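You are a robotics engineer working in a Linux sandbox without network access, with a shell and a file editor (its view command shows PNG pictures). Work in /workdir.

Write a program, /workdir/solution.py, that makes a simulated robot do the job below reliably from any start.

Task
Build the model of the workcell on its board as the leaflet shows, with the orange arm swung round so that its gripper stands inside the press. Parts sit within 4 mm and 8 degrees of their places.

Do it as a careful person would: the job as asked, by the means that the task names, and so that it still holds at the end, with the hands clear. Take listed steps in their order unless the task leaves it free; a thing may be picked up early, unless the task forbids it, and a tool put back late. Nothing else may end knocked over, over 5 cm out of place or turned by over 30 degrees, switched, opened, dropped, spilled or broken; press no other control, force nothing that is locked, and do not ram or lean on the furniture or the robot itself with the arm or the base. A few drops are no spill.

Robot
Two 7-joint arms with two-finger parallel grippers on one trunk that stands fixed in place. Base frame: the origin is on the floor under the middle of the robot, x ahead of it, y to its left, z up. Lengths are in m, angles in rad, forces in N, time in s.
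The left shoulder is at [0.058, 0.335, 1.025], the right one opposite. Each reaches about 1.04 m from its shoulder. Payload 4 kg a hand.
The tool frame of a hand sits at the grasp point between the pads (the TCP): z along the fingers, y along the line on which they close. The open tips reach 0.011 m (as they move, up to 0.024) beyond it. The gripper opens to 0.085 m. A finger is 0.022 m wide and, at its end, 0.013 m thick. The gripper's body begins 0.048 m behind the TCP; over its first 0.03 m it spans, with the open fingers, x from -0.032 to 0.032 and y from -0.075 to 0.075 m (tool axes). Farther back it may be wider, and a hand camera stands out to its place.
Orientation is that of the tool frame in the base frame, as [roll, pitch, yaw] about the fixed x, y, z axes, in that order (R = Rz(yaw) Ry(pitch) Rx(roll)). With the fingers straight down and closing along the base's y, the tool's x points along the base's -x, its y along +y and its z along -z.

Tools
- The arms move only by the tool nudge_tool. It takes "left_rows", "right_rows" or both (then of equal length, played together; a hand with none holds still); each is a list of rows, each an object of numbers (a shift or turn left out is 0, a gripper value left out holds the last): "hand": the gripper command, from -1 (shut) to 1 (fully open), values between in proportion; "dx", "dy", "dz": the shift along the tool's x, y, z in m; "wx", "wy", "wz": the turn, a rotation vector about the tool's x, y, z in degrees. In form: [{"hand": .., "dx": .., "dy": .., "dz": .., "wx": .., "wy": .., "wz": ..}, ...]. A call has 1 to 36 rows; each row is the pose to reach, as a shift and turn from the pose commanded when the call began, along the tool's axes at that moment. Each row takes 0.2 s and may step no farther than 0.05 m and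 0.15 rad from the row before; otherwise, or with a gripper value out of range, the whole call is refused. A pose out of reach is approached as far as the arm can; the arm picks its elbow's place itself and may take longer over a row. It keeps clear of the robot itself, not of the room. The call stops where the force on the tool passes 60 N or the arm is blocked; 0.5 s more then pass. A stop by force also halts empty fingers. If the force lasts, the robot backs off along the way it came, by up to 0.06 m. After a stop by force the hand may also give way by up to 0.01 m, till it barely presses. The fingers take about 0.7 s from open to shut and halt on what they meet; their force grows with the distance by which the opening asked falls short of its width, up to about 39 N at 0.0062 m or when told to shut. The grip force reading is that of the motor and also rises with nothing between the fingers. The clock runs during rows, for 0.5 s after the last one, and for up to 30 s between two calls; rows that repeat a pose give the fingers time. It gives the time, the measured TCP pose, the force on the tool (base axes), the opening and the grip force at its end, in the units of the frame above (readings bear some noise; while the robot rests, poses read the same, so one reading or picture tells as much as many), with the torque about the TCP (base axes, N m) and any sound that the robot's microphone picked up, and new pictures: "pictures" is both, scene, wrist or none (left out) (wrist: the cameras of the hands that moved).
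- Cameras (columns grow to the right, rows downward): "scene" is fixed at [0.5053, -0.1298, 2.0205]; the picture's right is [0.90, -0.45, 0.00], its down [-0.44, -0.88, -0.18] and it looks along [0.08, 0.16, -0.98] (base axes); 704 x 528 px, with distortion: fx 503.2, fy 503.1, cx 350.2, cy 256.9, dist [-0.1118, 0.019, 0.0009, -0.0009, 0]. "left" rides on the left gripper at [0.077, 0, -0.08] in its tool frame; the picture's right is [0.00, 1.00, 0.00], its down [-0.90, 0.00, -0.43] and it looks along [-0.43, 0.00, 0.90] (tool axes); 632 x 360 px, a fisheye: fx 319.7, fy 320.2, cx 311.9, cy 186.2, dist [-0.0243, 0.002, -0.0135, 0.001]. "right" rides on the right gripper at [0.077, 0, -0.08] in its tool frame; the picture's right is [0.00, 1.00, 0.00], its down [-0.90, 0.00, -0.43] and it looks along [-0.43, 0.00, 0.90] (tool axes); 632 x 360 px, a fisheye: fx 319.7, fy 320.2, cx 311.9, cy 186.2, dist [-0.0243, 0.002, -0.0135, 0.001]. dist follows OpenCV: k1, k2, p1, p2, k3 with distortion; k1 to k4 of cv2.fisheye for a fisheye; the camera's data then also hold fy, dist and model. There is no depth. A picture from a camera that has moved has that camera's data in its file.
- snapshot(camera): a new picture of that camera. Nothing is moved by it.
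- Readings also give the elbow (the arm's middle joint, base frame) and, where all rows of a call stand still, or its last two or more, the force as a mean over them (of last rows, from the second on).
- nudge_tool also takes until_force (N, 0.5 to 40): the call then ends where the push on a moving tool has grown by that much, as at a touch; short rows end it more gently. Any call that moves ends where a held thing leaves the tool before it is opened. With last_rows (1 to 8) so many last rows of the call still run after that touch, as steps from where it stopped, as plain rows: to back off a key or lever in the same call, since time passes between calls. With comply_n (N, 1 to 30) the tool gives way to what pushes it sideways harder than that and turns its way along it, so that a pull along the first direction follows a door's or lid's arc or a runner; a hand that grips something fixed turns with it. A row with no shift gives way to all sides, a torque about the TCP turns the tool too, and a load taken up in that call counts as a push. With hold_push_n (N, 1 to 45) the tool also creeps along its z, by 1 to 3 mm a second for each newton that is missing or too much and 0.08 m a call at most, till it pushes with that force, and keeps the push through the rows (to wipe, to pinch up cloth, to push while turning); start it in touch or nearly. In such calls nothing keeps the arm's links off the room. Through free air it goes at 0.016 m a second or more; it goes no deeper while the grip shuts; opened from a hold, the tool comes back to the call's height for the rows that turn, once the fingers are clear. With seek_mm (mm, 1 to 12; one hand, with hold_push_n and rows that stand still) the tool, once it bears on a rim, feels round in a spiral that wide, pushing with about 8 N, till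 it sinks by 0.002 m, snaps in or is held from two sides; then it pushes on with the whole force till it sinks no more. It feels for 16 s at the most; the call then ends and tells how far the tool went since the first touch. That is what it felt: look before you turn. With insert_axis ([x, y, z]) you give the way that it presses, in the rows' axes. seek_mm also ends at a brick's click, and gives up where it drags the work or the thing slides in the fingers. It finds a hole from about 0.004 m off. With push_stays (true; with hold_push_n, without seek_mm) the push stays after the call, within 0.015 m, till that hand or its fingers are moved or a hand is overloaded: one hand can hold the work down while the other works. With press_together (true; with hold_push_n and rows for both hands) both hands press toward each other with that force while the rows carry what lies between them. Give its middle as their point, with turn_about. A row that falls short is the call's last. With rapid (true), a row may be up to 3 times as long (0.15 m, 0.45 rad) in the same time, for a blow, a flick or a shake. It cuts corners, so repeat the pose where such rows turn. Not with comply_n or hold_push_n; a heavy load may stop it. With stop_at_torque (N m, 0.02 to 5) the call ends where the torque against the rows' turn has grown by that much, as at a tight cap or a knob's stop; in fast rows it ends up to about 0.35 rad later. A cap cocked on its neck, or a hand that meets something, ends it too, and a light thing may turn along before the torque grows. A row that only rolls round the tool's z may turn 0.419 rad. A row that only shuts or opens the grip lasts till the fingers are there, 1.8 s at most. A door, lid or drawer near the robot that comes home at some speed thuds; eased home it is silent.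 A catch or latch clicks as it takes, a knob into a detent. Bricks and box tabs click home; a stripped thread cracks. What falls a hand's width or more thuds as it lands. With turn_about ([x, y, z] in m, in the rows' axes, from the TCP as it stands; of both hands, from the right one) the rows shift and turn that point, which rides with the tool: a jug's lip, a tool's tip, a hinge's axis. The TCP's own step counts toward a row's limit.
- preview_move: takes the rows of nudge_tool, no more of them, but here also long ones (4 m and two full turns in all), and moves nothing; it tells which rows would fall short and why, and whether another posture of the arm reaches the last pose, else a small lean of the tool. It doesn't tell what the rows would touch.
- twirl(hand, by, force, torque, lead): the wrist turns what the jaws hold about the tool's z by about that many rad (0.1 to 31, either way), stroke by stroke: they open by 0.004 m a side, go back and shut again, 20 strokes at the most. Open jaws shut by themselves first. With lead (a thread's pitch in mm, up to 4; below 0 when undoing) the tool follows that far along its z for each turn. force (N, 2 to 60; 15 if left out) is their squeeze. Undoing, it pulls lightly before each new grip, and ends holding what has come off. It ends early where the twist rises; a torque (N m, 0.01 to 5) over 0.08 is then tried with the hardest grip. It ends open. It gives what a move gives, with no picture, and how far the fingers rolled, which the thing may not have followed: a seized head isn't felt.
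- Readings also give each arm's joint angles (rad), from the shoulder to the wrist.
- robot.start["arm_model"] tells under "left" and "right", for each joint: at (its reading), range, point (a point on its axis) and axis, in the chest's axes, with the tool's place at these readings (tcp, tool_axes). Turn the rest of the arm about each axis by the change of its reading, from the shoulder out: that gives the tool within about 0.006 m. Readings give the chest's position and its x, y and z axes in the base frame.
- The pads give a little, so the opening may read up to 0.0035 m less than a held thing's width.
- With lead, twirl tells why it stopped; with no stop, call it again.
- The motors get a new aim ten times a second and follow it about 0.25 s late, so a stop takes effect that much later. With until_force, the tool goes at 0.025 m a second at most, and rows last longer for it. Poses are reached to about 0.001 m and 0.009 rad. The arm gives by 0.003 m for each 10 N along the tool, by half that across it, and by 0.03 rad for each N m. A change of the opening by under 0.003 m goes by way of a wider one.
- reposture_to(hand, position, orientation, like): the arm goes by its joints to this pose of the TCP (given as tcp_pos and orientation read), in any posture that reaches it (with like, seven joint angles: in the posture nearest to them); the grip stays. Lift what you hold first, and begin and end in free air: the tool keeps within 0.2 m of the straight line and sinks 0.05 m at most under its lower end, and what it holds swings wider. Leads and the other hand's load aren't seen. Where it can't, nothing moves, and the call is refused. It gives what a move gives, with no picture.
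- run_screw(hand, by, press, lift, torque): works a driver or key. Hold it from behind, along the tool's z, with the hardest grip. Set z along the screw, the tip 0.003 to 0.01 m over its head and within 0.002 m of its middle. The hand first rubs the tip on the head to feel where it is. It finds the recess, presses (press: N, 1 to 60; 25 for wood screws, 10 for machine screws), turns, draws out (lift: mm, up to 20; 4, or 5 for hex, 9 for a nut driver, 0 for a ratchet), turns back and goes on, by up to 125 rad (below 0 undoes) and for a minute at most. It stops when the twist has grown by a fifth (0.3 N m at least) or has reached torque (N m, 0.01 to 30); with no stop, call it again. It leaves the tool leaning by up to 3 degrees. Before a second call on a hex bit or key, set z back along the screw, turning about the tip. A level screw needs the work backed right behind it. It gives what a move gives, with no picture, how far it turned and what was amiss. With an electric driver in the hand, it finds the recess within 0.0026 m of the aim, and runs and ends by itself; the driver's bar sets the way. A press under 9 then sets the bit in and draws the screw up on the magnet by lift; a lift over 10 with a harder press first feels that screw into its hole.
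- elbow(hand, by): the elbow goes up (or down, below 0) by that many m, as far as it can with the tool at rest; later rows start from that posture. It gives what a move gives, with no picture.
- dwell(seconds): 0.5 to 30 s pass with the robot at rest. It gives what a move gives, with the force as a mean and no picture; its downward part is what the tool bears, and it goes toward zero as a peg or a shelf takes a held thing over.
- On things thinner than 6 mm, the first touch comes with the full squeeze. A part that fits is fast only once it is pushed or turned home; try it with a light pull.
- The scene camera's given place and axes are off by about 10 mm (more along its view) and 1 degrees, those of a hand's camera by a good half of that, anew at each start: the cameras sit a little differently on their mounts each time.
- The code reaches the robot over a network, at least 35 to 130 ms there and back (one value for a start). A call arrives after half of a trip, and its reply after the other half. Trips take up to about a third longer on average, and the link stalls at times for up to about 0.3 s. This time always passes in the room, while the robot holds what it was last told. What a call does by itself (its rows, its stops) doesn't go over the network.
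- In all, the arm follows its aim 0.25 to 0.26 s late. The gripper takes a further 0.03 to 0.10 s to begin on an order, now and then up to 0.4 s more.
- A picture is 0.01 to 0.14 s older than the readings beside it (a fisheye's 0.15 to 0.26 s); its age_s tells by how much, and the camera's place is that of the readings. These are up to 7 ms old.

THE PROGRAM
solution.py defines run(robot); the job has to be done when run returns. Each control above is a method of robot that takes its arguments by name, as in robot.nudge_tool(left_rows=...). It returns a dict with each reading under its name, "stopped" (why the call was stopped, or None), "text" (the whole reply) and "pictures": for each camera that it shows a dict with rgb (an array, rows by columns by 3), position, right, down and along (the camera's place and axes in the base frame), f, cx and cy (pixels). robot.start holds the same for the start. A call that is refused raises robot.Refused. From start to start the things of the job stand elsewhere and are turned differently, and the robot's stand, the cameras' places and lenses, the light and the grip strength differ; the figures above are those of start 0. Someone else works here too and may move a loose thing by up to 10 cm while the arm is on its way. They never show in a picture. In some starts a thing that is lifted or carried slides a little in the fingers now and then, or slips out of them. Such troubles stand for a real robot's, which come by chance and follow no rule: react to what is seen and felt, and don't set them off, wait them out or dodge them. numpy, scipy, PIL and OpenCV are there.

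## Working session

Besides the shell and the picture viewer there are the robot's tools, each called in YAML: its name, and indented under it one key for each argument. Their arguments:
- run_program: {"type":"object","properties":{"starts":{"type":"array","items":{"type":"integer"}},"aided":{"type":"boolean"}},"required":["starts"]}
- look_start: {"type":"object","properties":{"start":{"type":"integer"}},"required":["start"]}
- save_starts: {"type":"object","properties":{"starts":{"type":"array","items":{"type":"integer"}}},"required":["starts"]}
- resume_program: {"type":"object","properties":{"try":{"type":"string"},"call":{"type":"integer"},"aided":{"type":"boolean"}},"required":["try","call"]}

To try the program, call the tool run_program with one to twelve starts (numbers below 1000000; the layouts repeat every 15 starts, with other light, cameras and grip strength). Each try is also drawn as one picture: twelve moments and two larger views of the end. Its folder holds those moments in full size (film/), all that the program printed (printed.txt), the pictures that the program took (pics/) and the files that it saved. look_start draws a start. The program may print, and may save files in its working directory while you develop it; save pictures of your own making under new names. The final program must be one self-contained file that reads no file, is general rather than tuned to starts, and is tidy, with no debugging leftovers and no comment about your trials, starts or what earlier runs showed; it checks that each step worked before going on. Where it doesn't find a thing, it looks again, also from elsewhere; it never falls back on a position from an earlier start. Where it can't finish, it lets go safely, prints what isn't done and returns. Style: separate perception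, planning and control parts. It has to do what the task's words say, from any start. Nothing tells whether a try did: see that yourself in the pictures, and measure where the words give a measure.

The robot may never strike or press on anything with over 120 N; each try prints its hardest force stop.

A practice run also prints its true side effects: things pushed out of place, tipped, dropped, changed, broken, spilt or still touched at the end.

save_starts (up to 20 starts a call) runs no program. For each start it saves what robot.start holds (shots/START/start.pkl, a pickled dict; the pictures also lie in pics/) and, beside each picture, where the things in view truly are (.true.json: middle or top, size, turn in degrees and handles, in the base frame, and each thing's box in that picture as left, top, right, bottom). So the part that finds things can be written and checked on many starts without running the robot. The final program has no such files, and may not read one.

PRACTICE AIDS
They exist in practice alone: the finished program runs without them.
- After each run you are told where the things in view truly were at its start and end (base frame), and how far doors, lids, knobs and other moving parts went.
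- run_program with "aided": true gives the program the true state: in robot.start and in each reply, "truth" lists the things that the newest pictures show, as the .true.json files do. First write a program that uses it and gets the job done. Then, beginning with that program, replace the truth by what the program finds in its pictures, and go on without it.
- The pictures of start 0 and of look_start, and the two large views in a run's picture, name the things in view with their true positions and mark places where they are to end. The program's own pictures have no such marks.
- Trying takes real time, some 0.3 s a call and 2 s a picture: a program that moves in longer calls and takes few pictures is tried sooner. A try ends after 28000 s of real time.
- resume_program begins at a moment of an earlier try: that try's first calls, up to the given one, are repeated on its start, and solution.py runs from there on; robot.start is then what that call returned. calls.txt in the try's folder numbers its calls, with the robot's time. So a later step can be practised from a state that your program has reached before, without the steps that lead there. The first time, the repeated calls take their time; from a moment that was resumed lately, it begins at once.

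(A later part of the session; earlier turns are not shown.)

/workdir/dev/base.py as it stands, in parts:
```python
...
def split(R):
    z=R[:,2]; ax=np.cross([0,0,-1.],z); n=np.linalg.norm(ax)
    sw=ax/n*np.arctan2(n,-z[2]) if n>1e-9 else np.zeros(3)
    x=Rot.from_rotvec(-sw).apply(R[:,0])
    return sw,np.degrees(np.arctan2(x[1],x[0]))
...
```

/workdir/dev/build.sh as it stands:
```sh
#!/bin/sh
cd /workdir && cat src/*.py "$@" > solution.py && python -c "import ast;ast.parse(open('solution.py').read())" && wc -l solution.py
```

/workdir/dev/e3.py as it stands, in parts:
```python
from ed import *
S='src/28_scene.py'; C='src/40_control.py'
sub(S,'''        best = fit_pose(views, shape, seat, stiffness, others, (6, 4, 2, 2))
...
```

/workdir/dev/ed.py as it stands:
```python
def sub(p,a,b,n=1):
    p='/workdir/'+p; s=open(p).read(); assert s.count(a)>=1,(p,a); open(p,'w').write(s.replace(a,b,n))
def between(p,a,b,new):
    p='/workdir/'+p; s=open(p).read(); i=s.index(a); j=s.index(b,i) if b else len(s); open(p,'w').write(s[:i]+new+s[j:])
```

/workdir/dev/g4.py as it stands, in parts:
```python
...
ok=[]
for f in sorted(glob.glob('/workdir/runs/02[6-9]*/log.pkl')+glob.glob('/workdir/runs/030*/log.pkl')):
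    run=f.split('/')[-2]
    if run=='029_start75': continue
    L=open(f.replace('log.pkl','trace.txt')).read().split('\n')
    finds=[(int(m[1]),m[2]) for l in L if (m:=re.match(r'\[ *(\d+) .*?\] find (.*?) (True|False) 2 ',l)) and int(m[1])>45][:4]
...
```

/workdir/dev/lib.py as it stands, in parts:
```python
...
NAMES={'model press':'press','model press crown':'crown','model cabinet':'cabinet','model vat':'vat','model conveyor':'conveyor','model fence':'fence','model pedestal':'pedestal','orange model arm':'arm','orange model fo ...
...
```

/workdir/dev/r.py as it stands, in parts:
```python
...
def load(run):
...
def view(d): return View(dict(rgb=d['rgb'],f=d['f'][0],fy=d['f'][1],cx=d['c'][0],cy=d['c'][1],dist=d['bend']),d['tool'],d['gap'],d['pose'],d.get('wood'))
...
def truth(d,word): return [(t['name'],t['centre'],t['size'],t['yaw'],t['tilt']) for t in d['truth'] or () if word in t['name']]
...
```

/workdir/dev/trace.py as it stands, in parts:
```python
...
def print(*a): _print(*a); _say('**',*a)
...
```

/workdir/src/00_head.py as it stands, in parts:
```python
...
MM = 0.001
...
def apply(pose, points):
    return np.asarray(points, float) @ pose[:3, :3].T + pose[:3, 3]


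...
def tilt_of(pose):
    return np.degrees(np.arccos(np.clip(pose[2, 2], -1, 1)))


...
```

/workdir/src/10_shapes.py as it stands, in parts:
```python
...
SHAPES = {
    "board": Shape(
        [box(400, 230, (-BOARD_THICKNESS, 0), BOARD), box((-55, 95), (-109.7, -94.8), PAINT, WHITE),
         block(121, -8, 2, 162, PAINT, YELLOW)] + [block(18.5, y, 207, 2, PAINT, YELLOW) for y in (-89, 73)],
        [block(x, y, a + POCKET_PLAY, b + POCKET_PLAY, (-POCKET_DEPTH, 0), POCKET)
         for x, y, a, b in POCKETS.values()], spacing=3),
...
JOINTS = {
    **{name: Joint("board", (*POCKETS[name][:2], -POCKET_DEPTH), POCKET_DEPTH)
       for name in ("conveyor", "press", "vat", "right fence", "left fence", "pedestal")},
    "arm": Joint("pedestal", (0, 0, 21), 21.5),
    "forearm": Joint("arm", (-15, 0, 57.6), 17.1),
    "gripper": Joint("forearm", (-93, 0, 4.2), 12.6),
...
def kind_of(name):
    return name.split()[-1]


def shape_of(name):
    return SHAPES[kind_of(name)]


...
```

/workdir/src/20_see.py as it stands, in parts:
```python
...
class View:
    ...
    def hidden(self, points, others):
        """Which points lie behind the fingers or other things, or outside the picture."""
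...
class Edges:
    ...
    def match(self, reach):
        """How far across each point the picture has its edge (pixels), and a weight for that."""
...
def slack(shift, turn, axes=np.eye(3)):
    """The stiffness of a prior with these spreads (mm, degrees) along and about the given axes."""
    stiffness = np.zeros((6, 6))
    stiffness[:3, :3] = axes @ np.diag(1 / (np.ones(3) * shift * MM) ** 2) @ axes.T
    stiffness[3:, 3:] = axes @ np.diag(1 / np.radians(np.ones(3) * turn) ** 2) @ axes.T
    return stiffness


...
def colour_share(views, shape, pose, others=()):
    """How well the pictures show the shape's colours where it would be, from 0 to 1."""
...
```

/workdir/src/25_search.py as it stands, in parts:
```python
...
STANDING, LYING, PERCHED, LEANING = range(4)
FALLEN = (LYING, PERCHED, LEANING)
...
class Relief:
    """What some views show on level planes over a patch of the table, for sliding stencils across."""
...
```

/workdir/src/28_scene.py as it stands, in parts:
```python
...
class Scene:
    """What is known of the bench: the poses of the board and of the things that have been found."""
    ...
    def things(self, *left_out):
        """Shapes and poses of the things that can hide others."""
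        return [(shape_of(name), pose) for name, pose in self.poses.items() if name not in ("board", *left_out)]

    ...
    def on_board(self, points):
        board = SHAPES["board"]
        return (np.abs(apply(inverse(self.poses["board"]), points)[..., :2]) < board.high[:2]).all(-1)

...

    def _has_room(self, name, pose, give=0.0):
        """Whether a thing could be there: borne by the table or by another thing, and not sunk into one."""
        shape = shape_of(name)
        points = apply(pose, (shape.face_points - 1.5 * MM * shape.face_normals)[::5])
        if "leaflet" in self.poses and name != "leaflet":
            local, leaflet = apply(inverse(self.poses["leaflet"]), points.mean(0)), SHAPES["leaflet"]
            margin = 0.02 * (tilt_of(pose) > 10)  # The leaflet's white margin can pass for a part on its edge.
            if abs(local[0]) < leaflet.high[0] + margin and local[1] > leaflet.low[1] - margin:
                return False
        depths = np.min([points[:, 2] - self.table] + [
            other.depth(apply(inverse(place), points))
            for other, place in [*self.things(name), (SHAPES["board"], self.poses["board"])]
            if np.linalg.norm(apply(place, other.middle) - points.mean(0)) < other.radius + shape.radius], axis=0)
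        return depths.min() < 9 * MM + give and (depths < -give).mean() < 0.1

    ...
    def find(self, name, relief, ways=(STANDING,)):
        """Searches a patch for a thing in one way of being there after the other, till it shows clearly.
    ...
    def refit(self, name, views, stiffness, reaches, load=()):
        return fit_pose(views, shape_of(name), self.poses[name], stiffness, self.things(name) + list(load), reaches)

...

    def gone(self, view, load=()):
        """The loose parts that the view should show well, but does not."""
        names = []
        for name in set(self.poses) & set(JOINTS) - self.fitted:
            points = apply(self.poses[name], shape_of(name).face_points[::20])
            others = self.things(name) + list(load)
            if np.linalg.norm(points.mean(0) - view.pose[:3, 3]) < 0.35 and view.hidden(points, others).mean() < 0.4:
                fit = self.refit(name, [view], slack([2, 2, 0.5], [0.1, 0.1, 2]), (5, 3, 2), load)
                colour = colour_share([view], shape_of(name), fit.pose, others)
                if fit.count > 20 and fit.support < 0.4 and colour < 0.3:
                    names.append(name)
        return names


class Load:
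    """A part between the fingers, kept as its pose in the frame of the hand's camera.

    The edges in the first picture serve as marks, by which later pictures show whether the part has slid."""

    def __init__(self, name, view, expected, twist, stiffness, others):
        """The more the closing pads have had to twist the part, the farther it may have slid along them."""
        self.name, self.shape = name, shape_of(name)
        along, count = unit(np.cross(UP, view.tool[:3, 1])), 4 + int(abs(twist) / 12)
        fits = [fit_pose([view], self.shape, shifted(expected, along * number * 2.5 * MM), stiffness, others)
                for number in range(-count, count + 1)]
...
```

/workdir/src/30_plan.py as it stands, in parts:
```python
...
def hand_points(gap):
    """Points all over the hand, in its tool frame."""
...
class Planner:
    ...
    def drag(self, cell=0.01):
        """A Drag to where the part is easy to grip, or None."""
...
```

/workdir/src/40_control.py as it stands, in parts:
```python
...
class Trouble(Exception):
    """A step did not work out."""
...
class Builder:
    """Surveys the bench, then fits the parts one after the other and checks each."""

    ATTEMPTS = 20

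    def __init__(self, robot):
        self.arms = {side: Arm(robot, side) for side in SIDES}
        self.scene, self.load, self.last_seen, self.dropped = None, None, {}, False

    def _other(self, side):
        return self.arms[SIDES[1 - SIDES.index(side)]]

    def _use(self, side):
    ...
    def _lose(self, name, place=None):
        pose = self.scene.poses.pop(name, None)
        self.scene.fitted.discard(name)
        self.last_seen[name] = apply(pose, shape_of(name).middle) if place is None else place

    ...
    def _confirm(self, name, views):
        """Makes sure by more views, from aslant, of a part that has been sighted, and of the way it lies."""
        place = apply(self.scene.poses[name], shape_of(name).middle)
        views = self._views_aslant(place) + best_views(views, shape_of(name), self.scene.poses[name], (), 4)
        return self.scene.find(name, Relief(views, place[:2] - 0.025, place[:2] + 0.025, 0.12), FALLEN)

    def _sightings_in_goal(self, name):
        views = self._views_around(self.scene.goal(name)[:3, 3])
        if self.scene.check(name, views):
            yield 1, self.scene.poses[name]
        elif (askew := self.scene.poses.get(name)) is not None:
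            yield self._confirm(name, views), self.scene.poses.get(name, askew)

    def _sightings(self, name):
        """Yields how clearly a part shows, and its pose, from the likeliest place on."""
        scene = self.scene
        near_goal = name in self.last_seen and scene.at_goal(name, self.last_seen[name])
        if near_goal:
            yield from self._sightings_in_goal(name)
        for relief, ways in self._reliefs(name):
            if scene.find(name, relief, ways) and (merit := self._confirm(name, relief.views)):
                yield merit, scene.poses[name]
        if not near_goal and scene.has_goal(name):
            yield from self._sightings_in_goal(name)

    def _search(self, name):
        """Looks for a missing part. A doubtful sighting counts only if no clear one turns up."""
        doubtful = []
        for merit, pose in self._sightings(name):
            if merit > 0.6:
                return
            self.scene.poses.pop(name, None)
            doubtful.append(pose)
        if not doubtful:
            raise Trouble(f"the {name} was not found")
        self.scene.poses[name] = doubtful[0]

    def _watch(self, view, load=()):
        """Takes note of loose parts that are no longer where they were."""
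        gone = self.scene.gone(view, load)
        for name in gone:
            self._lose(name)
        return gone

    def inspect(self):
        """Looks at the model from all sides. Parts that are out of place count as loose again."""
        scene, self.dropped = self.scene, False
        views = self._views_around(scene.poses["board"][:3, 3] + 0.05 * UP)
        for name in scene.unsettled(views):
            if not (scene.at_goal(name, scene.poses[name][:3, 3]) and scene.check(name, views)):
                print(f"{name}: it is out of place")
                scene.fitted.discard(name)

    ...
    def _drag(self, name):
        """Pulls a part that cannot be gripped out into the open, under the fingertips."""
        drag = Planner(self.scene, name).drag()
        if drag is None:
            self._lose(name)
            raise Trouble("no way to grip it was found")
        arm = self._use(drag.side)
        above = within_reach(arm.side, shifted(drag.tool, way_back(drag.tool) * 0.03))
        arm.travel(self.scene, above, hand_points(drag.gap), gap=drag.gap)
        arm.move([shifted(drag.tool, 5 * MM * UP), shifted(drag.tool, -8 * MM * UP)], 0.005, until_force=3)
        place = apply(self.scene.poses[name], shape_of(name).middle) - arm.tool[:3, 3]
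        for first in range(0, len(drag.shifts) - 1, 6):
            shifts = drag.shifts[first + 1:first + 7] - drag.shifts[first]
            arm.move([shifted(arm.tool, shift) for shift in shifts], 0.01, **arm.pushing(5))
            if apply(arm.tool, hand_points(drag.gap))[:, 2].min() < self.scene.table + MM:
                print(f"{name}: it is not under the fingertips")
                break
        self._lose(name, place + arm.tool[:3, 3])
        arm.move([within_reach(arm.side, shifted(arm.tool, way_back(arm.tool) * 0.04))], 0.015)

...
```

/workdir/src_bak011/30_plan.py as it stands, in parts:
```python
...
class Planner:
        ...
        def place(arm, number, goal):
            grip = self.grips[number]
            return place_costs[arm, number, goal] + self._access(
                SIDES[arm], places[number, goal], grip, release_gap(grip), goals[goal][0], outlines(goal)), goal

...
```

```bash
cd /workdir && sed -n 330,546p src/30_plan.py
```

```text
    def _picks(self, start, most_twist=0):
        """The Options to take the part from a pose."""
        outline = functools.cache(lambda: HeightMap([(self.shape, start), *self.base]))
        spots = apply(start, [grip.spot for grip in self.grips])
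        twists = np.arange(-most_twist, most_twist + 1, 10)
        tools = np.array([frame(yaw=twist) @ start for twist in twists]) @ self.grip_poses[:, None]
        tools[..., :3, 3] += spots[:, None] - np.stack([apply(frame(yaw=twist), spots) for twist in twists], 1)
        twist_costs = np.abs(twists) / (25 if self.kind == "fence" else 8)
        bounds = self._strains(tools) + self.grip_costs[..., None] + twist_costs

        def result(arm, number, variant):
            grip, twist, cost = self.grips[number], twists[variant], bounds[arm, number, variant]
            poses = [turned(start, twist * share, spots[number]) for share in (0.5, 1)]
            if twist:
                cost += self._crowding(np.vstack([apply(pose, self.shape.edge_points) for pose in poses]) + 4 * MM * UP)
            openings = np.minimum(np.array([taking_gap(grip), release_gap(grip)]) + abs(twist) * MM, WIDEST)
            return cheapest([cost, cost + 0.5], lambda k: (
                cost + 0.5 * k + self._access(SIDES[arm], grip, openings[k], poses[1], outline()),
                dict(start=start, twist=twist, opening=openings[k])))

        return Options(bounds, result)

    def _places(self, goals):
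        """The Options to put the part in one of some (pose, cost, is final) goals."""
        poses, costs, finals = map(np.array, zip(*goals))
        outline = functools.cache(lambda variant: HeightMap([(self.shape, poses[variant]), *self.base]))
        bounds = self._strains(poses @ self.grip_poses[:, None]) + costs
        if self.name == "gripper":  # It is fitted by sight through its socket, so the camera has to be above that.
            bounds[:, np.outer(unit((self.grip_poses @ [*CAMERA, 1])[:, :3])[:, 2] < 0.94, finals)] = np.inf

        def result(arm, number, variant):
            grip = self.grips[number]
            access = self._access(SIDES[arm], grip, release_gap(grip), poses[variant], outline(variant))
            return bounds[arm, number, variant] + access, dict(goal=poses[variant], final=finals[variant])

        return Options(bounds, result)

    def _single_handed(self, picks, places):
        """The cost and the Transfer of the best carry by one hand."""
        def carry(index):
            arm, number = divmod(index, len(self.grips))
            pick = picks.best(arm, number)
            place = places.best(arm, number) if pick[0] < np.inf else pick
            if place[0] == np.inf:
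                return place
            return pick[0] + place[0], Transfer(self.name, SIDES[arm], self.grips[number], **pick[1], **place[1])

        return cheapest((picks.bounds + places.bounds).ravel(), carry)

    def _assorted(self, options, arm):
        """Some of an arm's options whose grips differ well from each other, as (grip, cost, details)."""
        found = []
        for number in np.argsort(options.bounds[arm])[:np.isfinite(options.bounds[arm]).sum()]:
            differences = np.abs(self.grip_poses[found] - self.grip_poses[number]) * [1, 1, 1, 20]
            if (differences.max((1, 2)) > 0.2).all() and options.best(arm, number)[0] < np.inf:
                found.append(number)
        return [(self.grips[number], *options.best(arm, number)) for number in found]

    def _meeting(self, arm, giving, taking):
        """The cost and the pose in which an arm best holds the part up for the other hand."""
        boxes = np.vstack([hand_boxes(taking.width), hand_boxes(taking_gap(taking))])
        boxes[:, 0, 2] -= 0.03
        giver = np.vstack([hand_points(round(gap, 3)) for gap in (giving.width, release_gap(giving))])
        if in_boxes(apply(inverse(taking.pose) @ giving.pose, giver), boxes, 7).any():
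            return np.inf, None
        poses = self.TURNS @ frame(-(giving.spot + taking.spot) / 2)
        poses = poses[poses[:, 1, :3] @ unit((giving.pose - taking.pose)[:3, 2]) * (2 * arm - 1) > 0.85]
        points = np.vstack([self.shape.edge_points, apply(giving.pose, giver), apply(taking.pose, hand_points(WIDEST))])

        def cost_of(poses):
            return sum(strain(SIDES[hand], poses @ drawn_back(grip.pose, back)) / 4
                       for hand, grip in ((arm, giving), (1 - arm, taking)) for back in (0, 0.1))

        def at(aside):
            there = poses + frame([*self.scene.poses["board"][:2, 3] + [0, aside], self.scene.table + 0.1]) - np.eye(4)
            pose = there[cost_of(there).argmin()]
            rise = max(heights.lack(apply(pose, points), 30) for heights in (self.floor, self.clutter))
            pose = shifted(pose, UP * max(rise, 0))
            return cost_of(pose) + 5 * (pose[2, 3] - self.scene.table), pose

        return min(map(at, (-0.3, -0.2, -0.1)), key=lambda result: result[0])

    def _two_handed(self, picks, places):
        """The cost and the Transfer of the best carry with a handover."""
        pairs = [(arm, pick, place) for arm in range(2)
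                 for pick, place in itertools.product(self._assorted(picks, arm), self._assorted(places, 1 - arm))
                 if -0.8 < pick[0].pose[:3, 2] @ place[0].pose[:3, 2] < 0.3]
        bounds = [self.HANDOVER + pick[1] + place[1] + place[0].cost for _, pick, place in pairs]

        def carry(index):
            arm, (giving, _, pick), (taking, _, place) = pairs[index]
            cost, pose = self._meeting(arm, giving, taking)
            onward = Transfer(self.name, SIDES[1 - arm], taking, taking_gap(taking), **place)
            return bounds[index] + cost, Transfer(self.name, SIDES[arm], giving, goal=pose, onward=onward, **pick)

        return cheapest(bounds, carry)

    def _stages(self, spots=None):
        """Poses in which the part can be stood; unless told where, on the board's middle or where parts have stood."""
        board, stages, things = self.scene.poses["board"], [], HeightMap(self.scene.things(self.name))
        if spots is None:
            spots = [*apply(board, [(x * MM, 30 * MM, 0) for x in (-30, 20, 70)]), *self.scene.spots]
        for spot, yaw in itertools.product(spots, yaw_of(board) + np.arange(0, 360, 30)):
            pose = frame(spot, yaw) @ frame(-self.shape.middle * [1, 1, 0])
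            points = apply(pose, self.shape.edge_points)
            feet = apply(inverse(board), points[points[:, 2] < spot[2] + MM] - 2 * MM * UP)
            flat = (SHAPES["board"].depth(feet) < 0).all() or spot[2] < board[2, 3] - 5 * MM
            if flat and things.lack(points, 14) < 0 and self.floor.lack(points, 10, 0) < MM:
                stages.append(pose)
        return stages

    def put_back(self, transfer):
        """A pose in which a held part can be put down with the grip that it is in; by choice, where it was."""
        def cost_of(pose):
            return (self._strains(pose @ transfer.grip.pose)[SIDES.index(transfer.side)]
                    + np.linalg.norm(step_between(transfer.goal, pose))
                    + self._access(transfer.side, transfer.grip, release_gap(transfer.grip), pose,
                                   HeightMap([(self.shape, pose)])))

        start = transfer.goal if transfer.start is None else transfer.aligned(transfer.start)
        if transfer.start is not None and not self.scene.at_goal(self.name, start[:3, 3]):
            return start
        return min([start, *self._stages()], key=lambda pose: 99 if pose is start else cost_of(pose))

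    def _turning(self, pose):
        return np.linalg.norm(step_between(self.scene.poses[self.name], pose)[3:]) / 1.5

    def transfer(self):
        """The first carry of the cheapest way to the part's place, or None."""
        start, goal = self.scene.poses[self.name], self.scene.goal(self.name)
        finals = [goal @ frame(yaw=turn) for turn in range(0, 360, PERIODS[self.kind])]
        goals = [(pose, self._turning(pose) + self.FLIP * (number > 0 and tilt_of(start) < 10), True)
                 for number, pose in enumerate(finals)]
        most_twist = 0 if self.scene.on_board(start[:3, 3]) else 20
        if self.kind == "fence":
            most_twist *= 3 * (tilt_of(start) < 10)
        picks, places = self._picks(start, most_twist), self._places(goals)
        best = self._single_handed(picks, places)
        if best[0] > 2 * self.REGRIP:
            stages = [(stage, self.REGRIP + self._turning(stage) + self._single_handed(self._picks(stage), places)[0])
                      for stage in self._stages() if np.linalg.norm(stage - start) > 0.03]
            places = self._places(goals + [(stage, cost, False) for stage, cost in stages if cost < np.inf])
            best = self._single_handed(picks, places)
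        if best[0] > 2 * self.HANDOVER:
            best = min(best, self._two_handed(picks, places), key=lambda result: result[0])
        return best[1] if best[0] < np.inf else None

    def aside(self, place):
        """A carry to a free spot of the table, well away from a place, or None."""
        low, high = self.scene.extent
        spots = np.mgrid[low[0]:high[0]:0.05, low[1]:high[1]:0.05, :1].reshape(3, -1).T + self.scene.table * UP
        stages = self._stages(spots[np.abs(np.linalg.norm(spots - place, axis=1) - 0.22) < 0.06])
        if not stages:
            return None
        picks = self._picks(self.scene.poses[self.name])
        places = self._places([(stage, self._turning(stage), False) for stage in stages])
        best = self._single_handed(picks, places)
        best = best if best[0] < np.inf else self._two_handed(picks, places)
        return best[1] if best[0] < np.inf else None

    def _ease(self, pose):
        """The cost of the easiest grip on the part in a pose on the table, which has to be free there."""
        (low, high), middle = self.scene.extent, apply(pose, self.shape.middle)[:2]
        if (middle != middle.clip(low, high)).any() or self._crowding(apply(pose, self.shape.points) + 2 * MM * UP):
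            return np.inf
        picks = self._picks(pose)
        return cheapest(picks.bounds.ravel(), lambda index: picks.best(*divmod(index, len(self.grips))))[0]

    def drag(self, cell=0.01):
        """A Drag to where the part is easy to grip, or None."""
        start = self.scene.poses[self.name]
        top, lying = HeightMap([(self.shape, start)]), self.scene.laid_down(self.name, start, self.scene.table)
        outline = np.maximum(apply(start, self.shape.edge_points[::4]), [-9, -9, self.scene.table]) + 4 * MM * UP
        core = outline + unit(outline.mean(0) - outline) * [1, 1, 0] * 9 * MM

        @functools.cache
        def end_cost(place):
            eligible = np.abs(place).max() > 3 and not np.mod(place, 3).any()
            return self._ease(shifted(lying, np.r_[place, 0] * cell)) if eligible else np.inf

        @functools.cache
        def rubbing(place):
            shift = np.r_[place, 0] * cell
            meets = [max(heights.lack(points + shift, margin, 0) for heights in (self.floor, self.clutter))
                     for points, margin in ((core, 0), (outline, 4))]
            return np.inf if meets[0] > 0 else 4 if meets[1] > 0 else 1

        def step_cost(side, tool, hand, place):
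            shift, cost = np.r_[place, 0] * cell, rubbing(place)
            cost += strain(side, shifted(tool, shift)) if cost < np.inf else 0
            return (cost + self._crowding(hand + shift + 2 * MM * UP)) / 20 if cost < np.inf else cost

        least, best = 20, None
        shares = np.array([(x, 0, z) for x in (0, -0.2, 0.2) for z in (0.1, -0.1, 0.3, -0.3)])
        spots = apply(start, self.shape.middle + shares * (self.shape.high - self.shape.low))
        for spot, lean, heading, side in itertools.product(spots, (0, 15, 22, 30, 38, 46, 55), (0, -25, 25), SIDES):
            tool = drawn_back(frame(spot, rotation=leaning(heading, lean)), fingertip(Drag.gap))
            tool = shifted(tool, UP * top.lack(apply(tool, hand_points(Drag.gap)), 0))
            hand = apply(tool, hand_points(Drag.gap))
            cost, way = shortest_way(functools.partial(step_cost, side, tool, hand), end_cost, least - 0.5)
            if way:
                least, best = cost, Drag(side, tool, np.c_[way, np.zeros(len(way))] * cell)
        return best


def clearance(scene, name):
    """A carry that takes a loose neighbour away from a part that is hemmed in, or from its place; or None."""
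    shape = shape_of(name)
    points = KDTree(np.vstack([apply(pose, shape.points)[:, :2] for pose in (scene.poses[name], scene.goal(name))]))
    gaps = {other: points.query(apply(scene.poses[other], shape_of(other).points)[:, :2])[0].min()
            for other in JOINTS if other != name and other not in scene.fitted}
    neighbours, bare = [other for other in sorted(gaps, key=gaps.get) if gaps[other] < 0.07], copy.copy(scene)
    bare.poses = {other: pose for other, pose in scene.poses.items() if other not in neighbours}
    if not neighbours or not Planner(bare, name).transfer():
        return None
    place = apply(scene.poses[name], shape.middle)
    return next(filter(None, (Planner(scene, other).aside(place) for other in neighbours)), None)
```

```bash
cd /workdir && rm -rf src_bak030 && cp -r src src_bak030 && cd dev && cat > e31.py <<'EOF'
from ed import *
between('src/28_scene.py','    def gone(self, view, load=()):','\n\nclass Load:','''    def gone(self, views, load=()):
        """The loose parts that some of the views should show well, but do not."""
        names = []
        for name in [name for name in JOINTS if name in self.poses and name not in self.fitted]:
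            points = apply(self.poses[name], shape_of(name).face_points[::20])
            others = self.things(name) + list(load)
            good = [view for view in views if np.linalg.norm(points.mean(0) - view.pose[:3, 3]) < 0.4
                    and view.hidden(points, others).mean() < 0.4]
            if good:
                fit = self.refit(name, good, slack([2, 2, 0.5], [0.1, 0.1, 2]), (5, 3, 2), load)
                colour = colour_share(good, shape_of(name), fit.pose, others)
                if fit.count > 20 and fit.support < 0.45 and colour < 0.3:
                    names.append(name)
        return names
''')
sub('src/28_scene.py','_has_room','has_room',9)
sub('src/40_control.py','''    def _sightings_in_goal(self, name):''','''    def _sight(self, name, relief, ways):
        """How clearly a relief shows a part. Loose neighbours that do not show may be under it, or pushed away."""
        scene = self.scene
        unseen = {other: scene.poses.pop(other) for other in scene.gone(relief.views)}
        merit = scene.find(name, relief, ways) and self._confirm(name, relief.views)
        scene.poses.update(unseen)
        if unseen and merit > self.CLEAR:
            displaced = {other for other in unseen if not scene.has_room(other, unseen[other], 1.5 * MM)}
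            for other in displaced.union(scene.gone(relief.views)) - {name}:
                self._lose(other)
        return merit

    def _sightings_in_goal(self, name):''')
sub('src/40_control.py','''            if scene.find(name, relief, ways) and (merit := self._confirm(name, relief.views)):''','''            if merit := self._sight(name, relief, ways):''')
between('src/40_control.py','    def _search(self, name):','    def inspect(self):','''    def _search(self, name):
        """Looks for a missing part. A doubtful sighting counts only if full searches turn up no clear one."""
        doubtful = []
        for merit, pose in self._sightings(name):
            if merit > self.CLEAR or self.full_searches[name] > 1:
                return
            self.scene.poses.pop(name, None)
            doubtful.append(pose)
        self.full_searches[name] += 1
        if not doubtful:
            raise Trouble(f"the {name} was not found")
        self.scene.poses[name] = doubtful[0]

    def _watch(self, view):
        """Takes note of loose parts that are no longer where they were."""
        gone = self.scene.gone([view])
        for name in gone:
            self._lose(name)
        return gone

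''')
sub('src/40_control.py','    ATTEMPTS = 20\n','    ATTEMPTS, CLEAR = 20, 0.6\n')
sub('src/40_control.py','''        self.scene, self.load, self.last_seen, self.dropped = None, None, {}, False
''','''        self.scene, self.load, self.dropped = None, None, False
        self.last_seen, self.full_searches = {}, collections.Counter()
''')
sub('src/40_control.py','''            if apply(arm.tool, hand_points(drag.gap))[:, 2].min() < self.scene.table + MM:
                print(f"{name}: it is not under the fingertips")
                break
''','''            tips = apply(arm.tool, hand_points(drag.gap))[:, 2].min()
            if tips < self.scene.table + MM or arm.tool[2, 3] < drag.tool[2, 3] - 12 * MM:
                print(f"{name}: it is not under the fingertips as it was")
                break
''')
EOF
python e31.py && cd .. && grep -n "_watch\|\.gone(\|has_room" src/*.py && dev/build.sh dev/trace.py && cat dev/lib.py && dev/tr.sh 030_start82 | head -70
```

```text
src/28_scene.py:88:    def has_room(self, name, pose, give=0.0):
src/28_scene.py:114:            guesses += itertools.islice((guess for guess in found if self.has_room(name, guess[1])), 3)
src/28_scene.py:133:                if merit > (0.3 if name == "leaflet" else 0.5) and self.has_room(name, fit.pose, 1.5 * MM):
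src/40_control.py:223:        unseen = {other: scene.poses.pop(other) for other in scene.gone(relief.views)}
src/40_control.py:227:            displaced = {other for other in unseen if not scene.has_room(other, unseen[other], 1.5 * MM)}
src/40_control.py:228:            for other in displaced.union(scene.gone(relief.views)) - {name}:
src/40_control.py:264:    def _watch(self, view):
src/40_control.py:266:        gone = self.scene.gone([view])
src/40_control.py:290:            if gone := self._watch(view):
2339 solution.py
import glob,json,pickle,sys,time
from PIL import Image,ImageDraw
for _f in sorted(glob.glob('/workdir/src/*.py')): exec(compile(open(_f).read(),_f,'exec'))
np.set_printoptions(suppress=True,precision=2,linewidth=200)
_NOM=frame([0.077,0,-0.08],rotation=np.array([[0,1,0],[-0.903,0,-0.4296],[-0.4296,0,0.903]]).T)
X0=dict(left=[-0.3,0,-9.2,-19.5,-0.5,-1.8],right=[5.8,1.2,3.2,-0.7,2.8,-1.3])
def mkview(p,side,gap=0.085):
    R=Rotation.from_matrix(np.array([p['right'],p['down'],p['along']]).T).as_matrix(); T=frame(p['position'],rotation=R); x=np.array(X0[side])*1e-3
    return View(p,T@inverse(_NOM),gap,T@frame(x[:3],rotation=spin(x[3:])),np.array([5,.2,-.33]))
def pic(n,side,run='005_start2'):
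    f=f'/workdir/runs/{run}/pics/{n:03d}_{side}'; p=json.load(open(f+'.json')); p['rgb']=np.array(Image.open(f+'.png').convert('RGB')); return mkview(p,side)
NAMES={'model press':'press','model press crown':'crown','model cabinet':'cabinet','model vat':'vat','model conveyor':'conveyor','model fence':'fence','model pedestal':'pedestal','orange model arm':'arm','orange model forearm':'forearm','model gripper':'gripper','layout board':'board','model leaflet':'leaflet'}
def truepose(t):
    n=NAMES[t['name']]; T=frame(t['centre'],t['yaw']); return n,T@frame(-SHAPES[n].middle)
def overlay(view,items,z=3,pad=12,crop=True,lone=False,tag='',gain=1.0,maxw=None):
    os=[edges_of(view,s,T,[o for o in items if o[1] is not T],lone) for s,T in items]
    px=np.vstack([o.pixels for o in os]) if crop else np.zeros((0,2))
    if len(px): lo=np.maximum(px.min(0)-pad,0).astype(int); hi=np.minimum(px.max(0)+pad,[632,360]).astype(int)
    else: lo=np.array([0,0]); hi=np.array([632,360])
    if maxw: z=maxw/max(hi-lo)
    im=cv2.resize(view.rgb[lo[1]:hi[1],lo[0]:hi[0]],None,fx=z,fy=z,interpolation=cv2.INTER_CUBIC); im=(255*(im/255.)**(1/gain)).astype(np.uint8)
    for o in os:
        off,w=o.match(2)
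        for p,a,b in zip((o.pixels-lo+.5)*z-.5,off,w):
            cv2.circle(im,tuple((p*16).astype(int)),14,(0,255,0) if abs(a)<.8 and b>.1 else (255,0,255),-1,cv2.LINE_AA,4)
    cv2.putText(im,tag,(3,12),0,0.45,(255,255,0),1,cv2.LINE_AA); return im
def pack(ims,out='/workdir/v/a.png',W=1900):
    x=y=h=0; pl=[]
    for im in ims:
        if x+im.shape[1]>W: x=0;y+=h+4;h=0
        pl.append((x,y,im)); x+=im.shape[1]+4; h=max(h,im.shape[0])
    C=np.zeros((y+h,max(x+im.shape[1] for x,y,im in pl),3),np.uint8)
    for x,y,im in pl: C[y:y+im.shape[0],x:x+im.shape[1]]=im
    Image.fromarray(C).save(out)
42 conveyor right w42 s[ 0. 0. 44.] tw0 lean-0>-0 h4>-0 True
63 press left w43 s[ 0. 0. 63.5] tw0 lean-0>-0 h-31>-0 True
86 vat left w50 s[ 0. 0. 72.] tw0 lean-0>-0 h-13>-0 True
111 right fence right w4 s[15. 0. 88.] tw0 lean50>50 h67>90 True
124 ** right fence: stopped in row 8 (right hand): the held thing left the tool
146 find right fence False 2 m0.00
152 find right fence True 4 m0.82 [833.35 -33.13 744.33] [-0.72 -0.02 0.69] -88.8 ERR [-0.69 -0.99 0.69] tilt 46.4/47
162 find right fence True 7 m0.74 [833.57 -32.92 743.92] [-0.72 -0.02 0.69] -88.5 ERR [-0.47 -0.8 0.28] tilt 46.4/47
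175 plan none
175 plan none
175 drag right fence ('right', ([783.96, -33.97, 822.3 ]), 15, ([ -60., -270., 0.]), 28)
192 find right fence True 2 m0.62 [ 804.93 -183.39 761.24] [-0.97 0.22 -0.05] -102.8 ERR [-1.55 -7.29 13.56] tilt 93.1/93
201 find right fence False 5 m0.00
208 find right fence True 4 m0.61 [ 693.03 -157.5 750.11] [ 0.98 -0.21 0.01] -108.2 ERR [-16.31 -3.08 5.38] tilt 89.7/93
219 find right fence True 7 m0.52 [ 806.16 -176.25 753.11] [-0.97 0.22 -0.09] -92.8 ERR [-0.22 -0.28 3.7 ] tilt 95.1/93
252 find right fence True 14 m0.65 [ 529.65 -523.06 844.57] [-0.2 0.2 -0.96] -175.0 ERR [-238.11 -347.85 51.82] tilt 163.5/93
261 find right fence False 7 m0.00
278 right fence right w16 s[20. 7. 8.] tw0 lean7>36 h77>48 False => left w4 s[-15. 0. 88.] tw0.0 lean65>40 h-168>-90 True
287 ** right fence: the grip missed
294 find right fence True 2 m0.63 [ 694.58 -151.1 758.32] [ 0.96 -0.22 -0.15] -103.8 ERR [-15.46 2.8 5.79] tilt 98.7/93
304 find right fence True 5 m0.53 [ 803.6 -177.02 751.77] [-0.97 0.24 -0.08] -99.7 ERR [-2.6 -0.23 2.57] tilt 94.8/93
311 find right fence True 4 m0.59 [ 694.78 -150.61 759.56] [ 0.97 -0.23 -0.11] -103.0 ERR [-15.05 3.1 8.87] tilt 96.6/93
320 find right fence False 7 m0.00
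353 find right fence True 14 m0.54 [ 524.48 -539.6 836.77] [ 0.48 0.12 -0.87] -47.1 ERR [-209.85 -368.38 48.39] tilt 150.6/93
362 find right fence False 7 m0.00
379 right fence right w16 s[20. 7. 8.] tw0 lean21>-30 h77>-35 False => left w4 s[ 0. 0. 88.] tw0.0 lean-43>45 h22>-90 True
383 ** right fence: it does not show where it was
390 find right fence True 2 m0.61 [ 694.2 -151.22 758.61] [ 0.96 -0.22 -0.14] -103.4 ERR [-15.78 2.65 6.53] tilt 98.2/93
399 find right fence True 5 m0.54 [ 806.21 -176.08 753.71] [-0.97 0.23 -0.06] -91.2 ERR [-0.19 0.27 5.66] tilt 93.5/93
406 find right fence True 4 m0.59 [ 694.47 -150.17 746.07] [ 0.97 -0.23 0.03] -100.2 ERR [-15.08 3.4 2.49] tilt 88.4/93
417 find right fence True 7 m0.55 [ 806.2 -176.33 751.85] [-0.97 0.23 -0.08] -94.4 ERR [-0.11 0.15 3.05] tilt 94.4/93
450 find right fence True 14 m0.59 [834.21 405.55 753.39] [-0. -0. 1.] -62.6 ERR [-0.79 -9.45 13.19] tilt 0.0/0
460 find right fence False 7 m0.00
478 right fence right w16 s[20. 7. 8.] tw0 lean-13>23 h-103>125 False => left w4 s[ 0. 0. 88.] tw0.0 lean-52>45 h-1>-90 True
487 ** right fence: the grip missed
494 find right fence False 2 m0.00
500 find right fence True 4 m0.56 [ 694.22 -151.51 746.17] [ 0.98 -0.22 0. ] -105.2 ERR [-15.19 2.57 1.39] tilt 89.8/93
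511 find right fence True 7 m0.52 [ 803.13 -176.82 752.79] [-0.97 0.23 -0.09] -98.7 ERR [-3.08 -0.14 3.36] tilt 95.1/93
544 find right fence True 14 m0.53 [ 694.6 -150.4 744.12] [ 0.97 -0.22 0.04] -102.5 ERR [-14.9 3.44 1.08] tilt 87.7/93
555 find right fence False 7 m0.00
572 right fence right w16 s[20. 7. 8.] tw0 lean5>28 h76>50 False => left w4 s[-15. 0. 88.] tw0.0 lean65>40 h-168>-90 True
577 ** right fence: it does not show where it was
584 find right fence True 2 m0.60 [ 694.88 -150.67 758.19] [ 0.96 -0.23 -0.15] -104.1 ERR [-15.2 3.09 5.59] tilt 98.8/93
593 find right fence True 5 m0.57 [ 806.38 -176.54 752.04] [-0.97 0.23 -0.05] -94.9 ERR [-0.05 -0.2 4.76] tilt 92.6/93
600 find right fence True 4 m0.59 [ 695.07 -150.99 757.88] [ 0.97 -0.22 -0.09] -102.6 ERR [-14.59 2.94 8.25] tilt 95.3/93
609 find right fence True 7 m0.51 [ 694.74 -149.85 745.76] [ 0.97 -0.23 0.05] -111.2 ERR [-14.85 3.74 3.29] tilt 87.1/93
642 find right fence True 14 m0.65 [ 531.78 -511.96 837.26] [ 0.42 -0.29 -0.86] -151.8 ERR [-205.18 -361.38 49.49] tilt 149.2/93
653 find right fence False 7 m0.00
670 right fence right w16 s[20. 7. 8.] tw0 lean-7>-34 h-103>-117 False => left w4 s[ 0. 0. 88.] tw0.0 lean-69>45 h-163>-90 True
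679 ** right fence: the grip missed
686 find right fence True 2 m0.61 [ 694.26 -150.86 760.02] [ 0.96 -0.23 -0.14] -103.7 ERR [-15.77 2.83 7.89] tilt 98.2/93
695 find right fence True 5 m0.58 [ 806.32 -176.02 751.05] [-0.97 0.23 -0.05] -95.0 ERR [-0.08 0.39 3.32] tilt 93.1/93
702 find right fence True 4 m0.57 [ 694.34 -151.17 745.26] [ 0.97 -0.23 0.03] -105.2 ERR [-15.18 2.53 1.73] tilt 88.3/93
713 find right fence True 7 m0.58 [ 806.34 -176.28 751.21] [-0.97 0.23 -0.05] -95.0 ERR [-0.07 0.15 3.78] tilt 92.8/93
746 find right fence True 14 m0.59 [ 694.5 -150.64 744.85] [ 0.97 -0.23 0.04] -100.3 ERR [-15.04 3.07 1.9 ] tilt 87.6/93
757 find right fence True 7 m0.50 [ 806.2 -176.08 753.63] [-0.97 0.23 -0.06] -91.6 ERR [-0.19 0.3 5.75] tilt 93.3/93
774 right fence right w16 s[20. 7. 8.] tw0 lean27>53 h77>44 False => left w4 s[-15. 0. 88.] tw0.0 lean65>40 h-168>-90 True
783 ** right fence: the grip missed
790 find right fence True 2 m0.58 [ 694.43 -150.75 758.99] [ 0.96 -0.23 -0.15] -104.0 ERR [-15.66 3.01 6.38] tilt 98.8/93
799 find right fence True 5 m0.58 [ 806.27 -176.29 751.36] [-0.97 0.23 -0.05] -95.1 ERR [-0.14 0.14 3.89] tilt 92.8/93
806 find right fence True 4 m0.59 [ 694.32 -150.88 746.73] [ 0.97 -0.23 0.01] -106.0 ERR [-15.19 2.79 2.19] tilt 89.5/93
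817 find right fence False 7 m0.00
850 find right fence True 14 m0.61 [ 535.02 -501.5 836.63] [ 0.45 -0.36 -0.82] -162.0 ERR [-200.55 -354.49 50.98] tilt 144.7/93
861 find right fence False 7 m0.00
878 right fence right w16 s[20. 7. 8.] tw0 lean-27>-71 h-103>-150 False => left w4 s[ 0. 0. 88.] tw0.0 lean-41>-40 h18>90 True
887 ** right fence: the grip missed
894 find right fence True 2 m0.63 [ 694.38 -150.81 760.38] [ 0.96 -0.23 -0.16] -104.2 ERR [-15.74 2.87 7.65] tilt 98.9/93
903 find right fence True 5 m0.51 [ 806.35 -176.2 752.09] [-0.97 0.23 -0.07] -94.2 ERR [-0.01 0.15 3.64] tilt 94.0/93
910 find right fence True 4 m0.59 [ 694.83 -150.54 760.35] [ 0.96 -0.23 -0.17] -104.1 ERR [-15.4 3.05 7.11] tilt 99.5/93
919 find right fence True 7 m0.53 [ 806.23 -176.06 753.45] [-0.97 0.23 -0.05] -91.9 ERR [-0.17 0.39 5.98] tilt 92.8/93
```

```bash
cd /workdir/dev && cat > e32.py <<'EOF'
from ed import *
sub('src/40_control.py','''            if merit > self.CLEAR or self.full_searches[name] > 1:
                return
''','''            if merit > self.CLEAR or self.full_searches[name] > 1:
                self.scene.poses[name] = pose
                return
''')
EOF
python e32.py && cat > g5.py <<'EOF'
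from r import *
D=load('030_start82'); name='right fence'
for n,m in ((192,201),(294,304)):
    ds=[x for x in D['views'] if x['n']<=n][-2:]; d=ds[-1]; vs=[view(x) for x in ds]
    s=Scene(d['poses']['board']); s.poses=dict(d['poses']); s.fitted={'conveyor','press','vat'}
    near=np.array([0.74,-0.18]); t=time.time()
    g=s.gone(vs); print(n,[x['n'] for x in ds],'gone',g,truth(d,'fence'),truth(d,'gripper'),apply(s.poses['gripper'],SHAPES['gripper'].middle))
    un={o:s.poses.pop(o) for o in g}
    m1=s.find(name,Relief(vs,near-0.16,near+0.16,0.12),[LYING]); print('merit',m1,m1 and (apply(s.poses[name],SHAPES['fence'].middle),tilt_of(s.poses[name])))
    vv=[view(x) for x in D['views'] if n<x['n']<=m]; place=apply(s.poses[name],SHAPES['fence'].middle)
    m2=s.find(name,Relief(vv+vs,place[:2]-.025,place[:2]+.025,0.12),FALLEN); print('confirm',m2,m2 and (apply(s.poses[name],SHAPES['fence'].middle),tilt_of(s.poses[name])))
    s.poses.update(un); print([(o,s.has_room(o,un[o],1.5*MM)) for o in un],s.gone(vs),time.time()-t)
EOF
cat > g6.py <<'EOF'
from r import *
import glob,re
cnt=0
for f in sorted(glob.glob('/workdir/runs/02[78]*/log.pkl')+glob.glob('/workdir/runs/030*/log.pkl')):
    run=f.split('/')[-2]
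    if run in('029_start75','030_start82'): continue
    L=open(f.replace('log.pkl','trace.txt')).read().split('\n')
    takes={int(m[1]) for l in L if (m:=re.match(r'\[ *(\d+) .*?\] +fit refit _take',l))}
    D=load(run)
    for n in sorted(takes):
        d=D['by'].get(n)
        if not d: continue
        s=Scene(d['poses']['board']); s.poses=dict(d['poses']); s.fitted={o for o in JOINTS if o in s.poses and s.on_board(s.poses[o][:3,3])}
        cnt+=1
        for o in s.gone([view(d)]):
            tr=[np.linalg.norm(apply(s.poses[o],shape_of(o).middle)-t['centre'])*1e3 for t in d['truth'] or () if NAMES.get(t['name'])==kind_of(o)]
            print(run,n,o,np.round(tr),flush=True)
print(cnt)
EOF
(timeout 500 python g5.py > /tmp/g5.txt 2>&1 &) ; timeout 500 python g6.py; cat /tmp/g5.txt
```

```text
241
```

```bash
sleep 45; cat /tmp/g5.txt; pgrep -f g5.py
```

```text
192 [189, 192] gone ['gripper'] [('model fence', [0.835, 0.415, 0.79], [0.09, 0.014, 0.1], -61.0, 0), ('model fence', [0.758, -0.165, 0.745], [0.09, 0.014, 0.1], -103.0, 93)] [('model gripper', [0.725, -0.286, 0.746], [0.086, 0.036, 0.013], -101.0, 0)] [ 0.74 -0.18  0.75]
merit 0.7722222222222223 (array([ 0.76, -0.17,  0.74]), np.float64(93.08114658680732))
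confirm 0.7877472262421611 (array([ 0.76, -0.17,  0.74]), np.float64(93.08114658680732))
[('gripper', np.True_)] ['gripper'] 88.21952033042908
294 [291, 294] gone ['gripper'] [('model fence', [0.835, 0.415, 0.79], [0.09, 0.014, 0.1], -61.0, 0), ('model fence', [0.758, -0.165, 0.745], [0.09, 0.014, 0.1], -103.0, 93)] [('model gripper', [0.725, -0.286, 0.746], [0.086, 0.036, 0.013], -101.0, 0)] [ 0.74 -0.18  0.75]
merit 0.7767695099818511 (array([ 0.76, -0.17,  0.74]), np.float64(93.08114658680732))
confirm 0.7629310344827587 (array([ 0.76, -0.17,  0.74]), np.float64(93.08114658680732))
[('gripper', np.True_)] ['gripper'] 77.45020866394043
```

```bash
cd /workdir && cat > dev/cap.py <<'EOF'
_sr=Builder._search
def _search(s,n):
    if _tm.process_time()>1800: s.ATTEMPTS=0; raise Trouble('CPU cap')
    return _sr(s,n)
Builder._search=_search
EOF
dev/build.sh dev/trace.py dev/cap.py
```

```text
2345 solution.py
```

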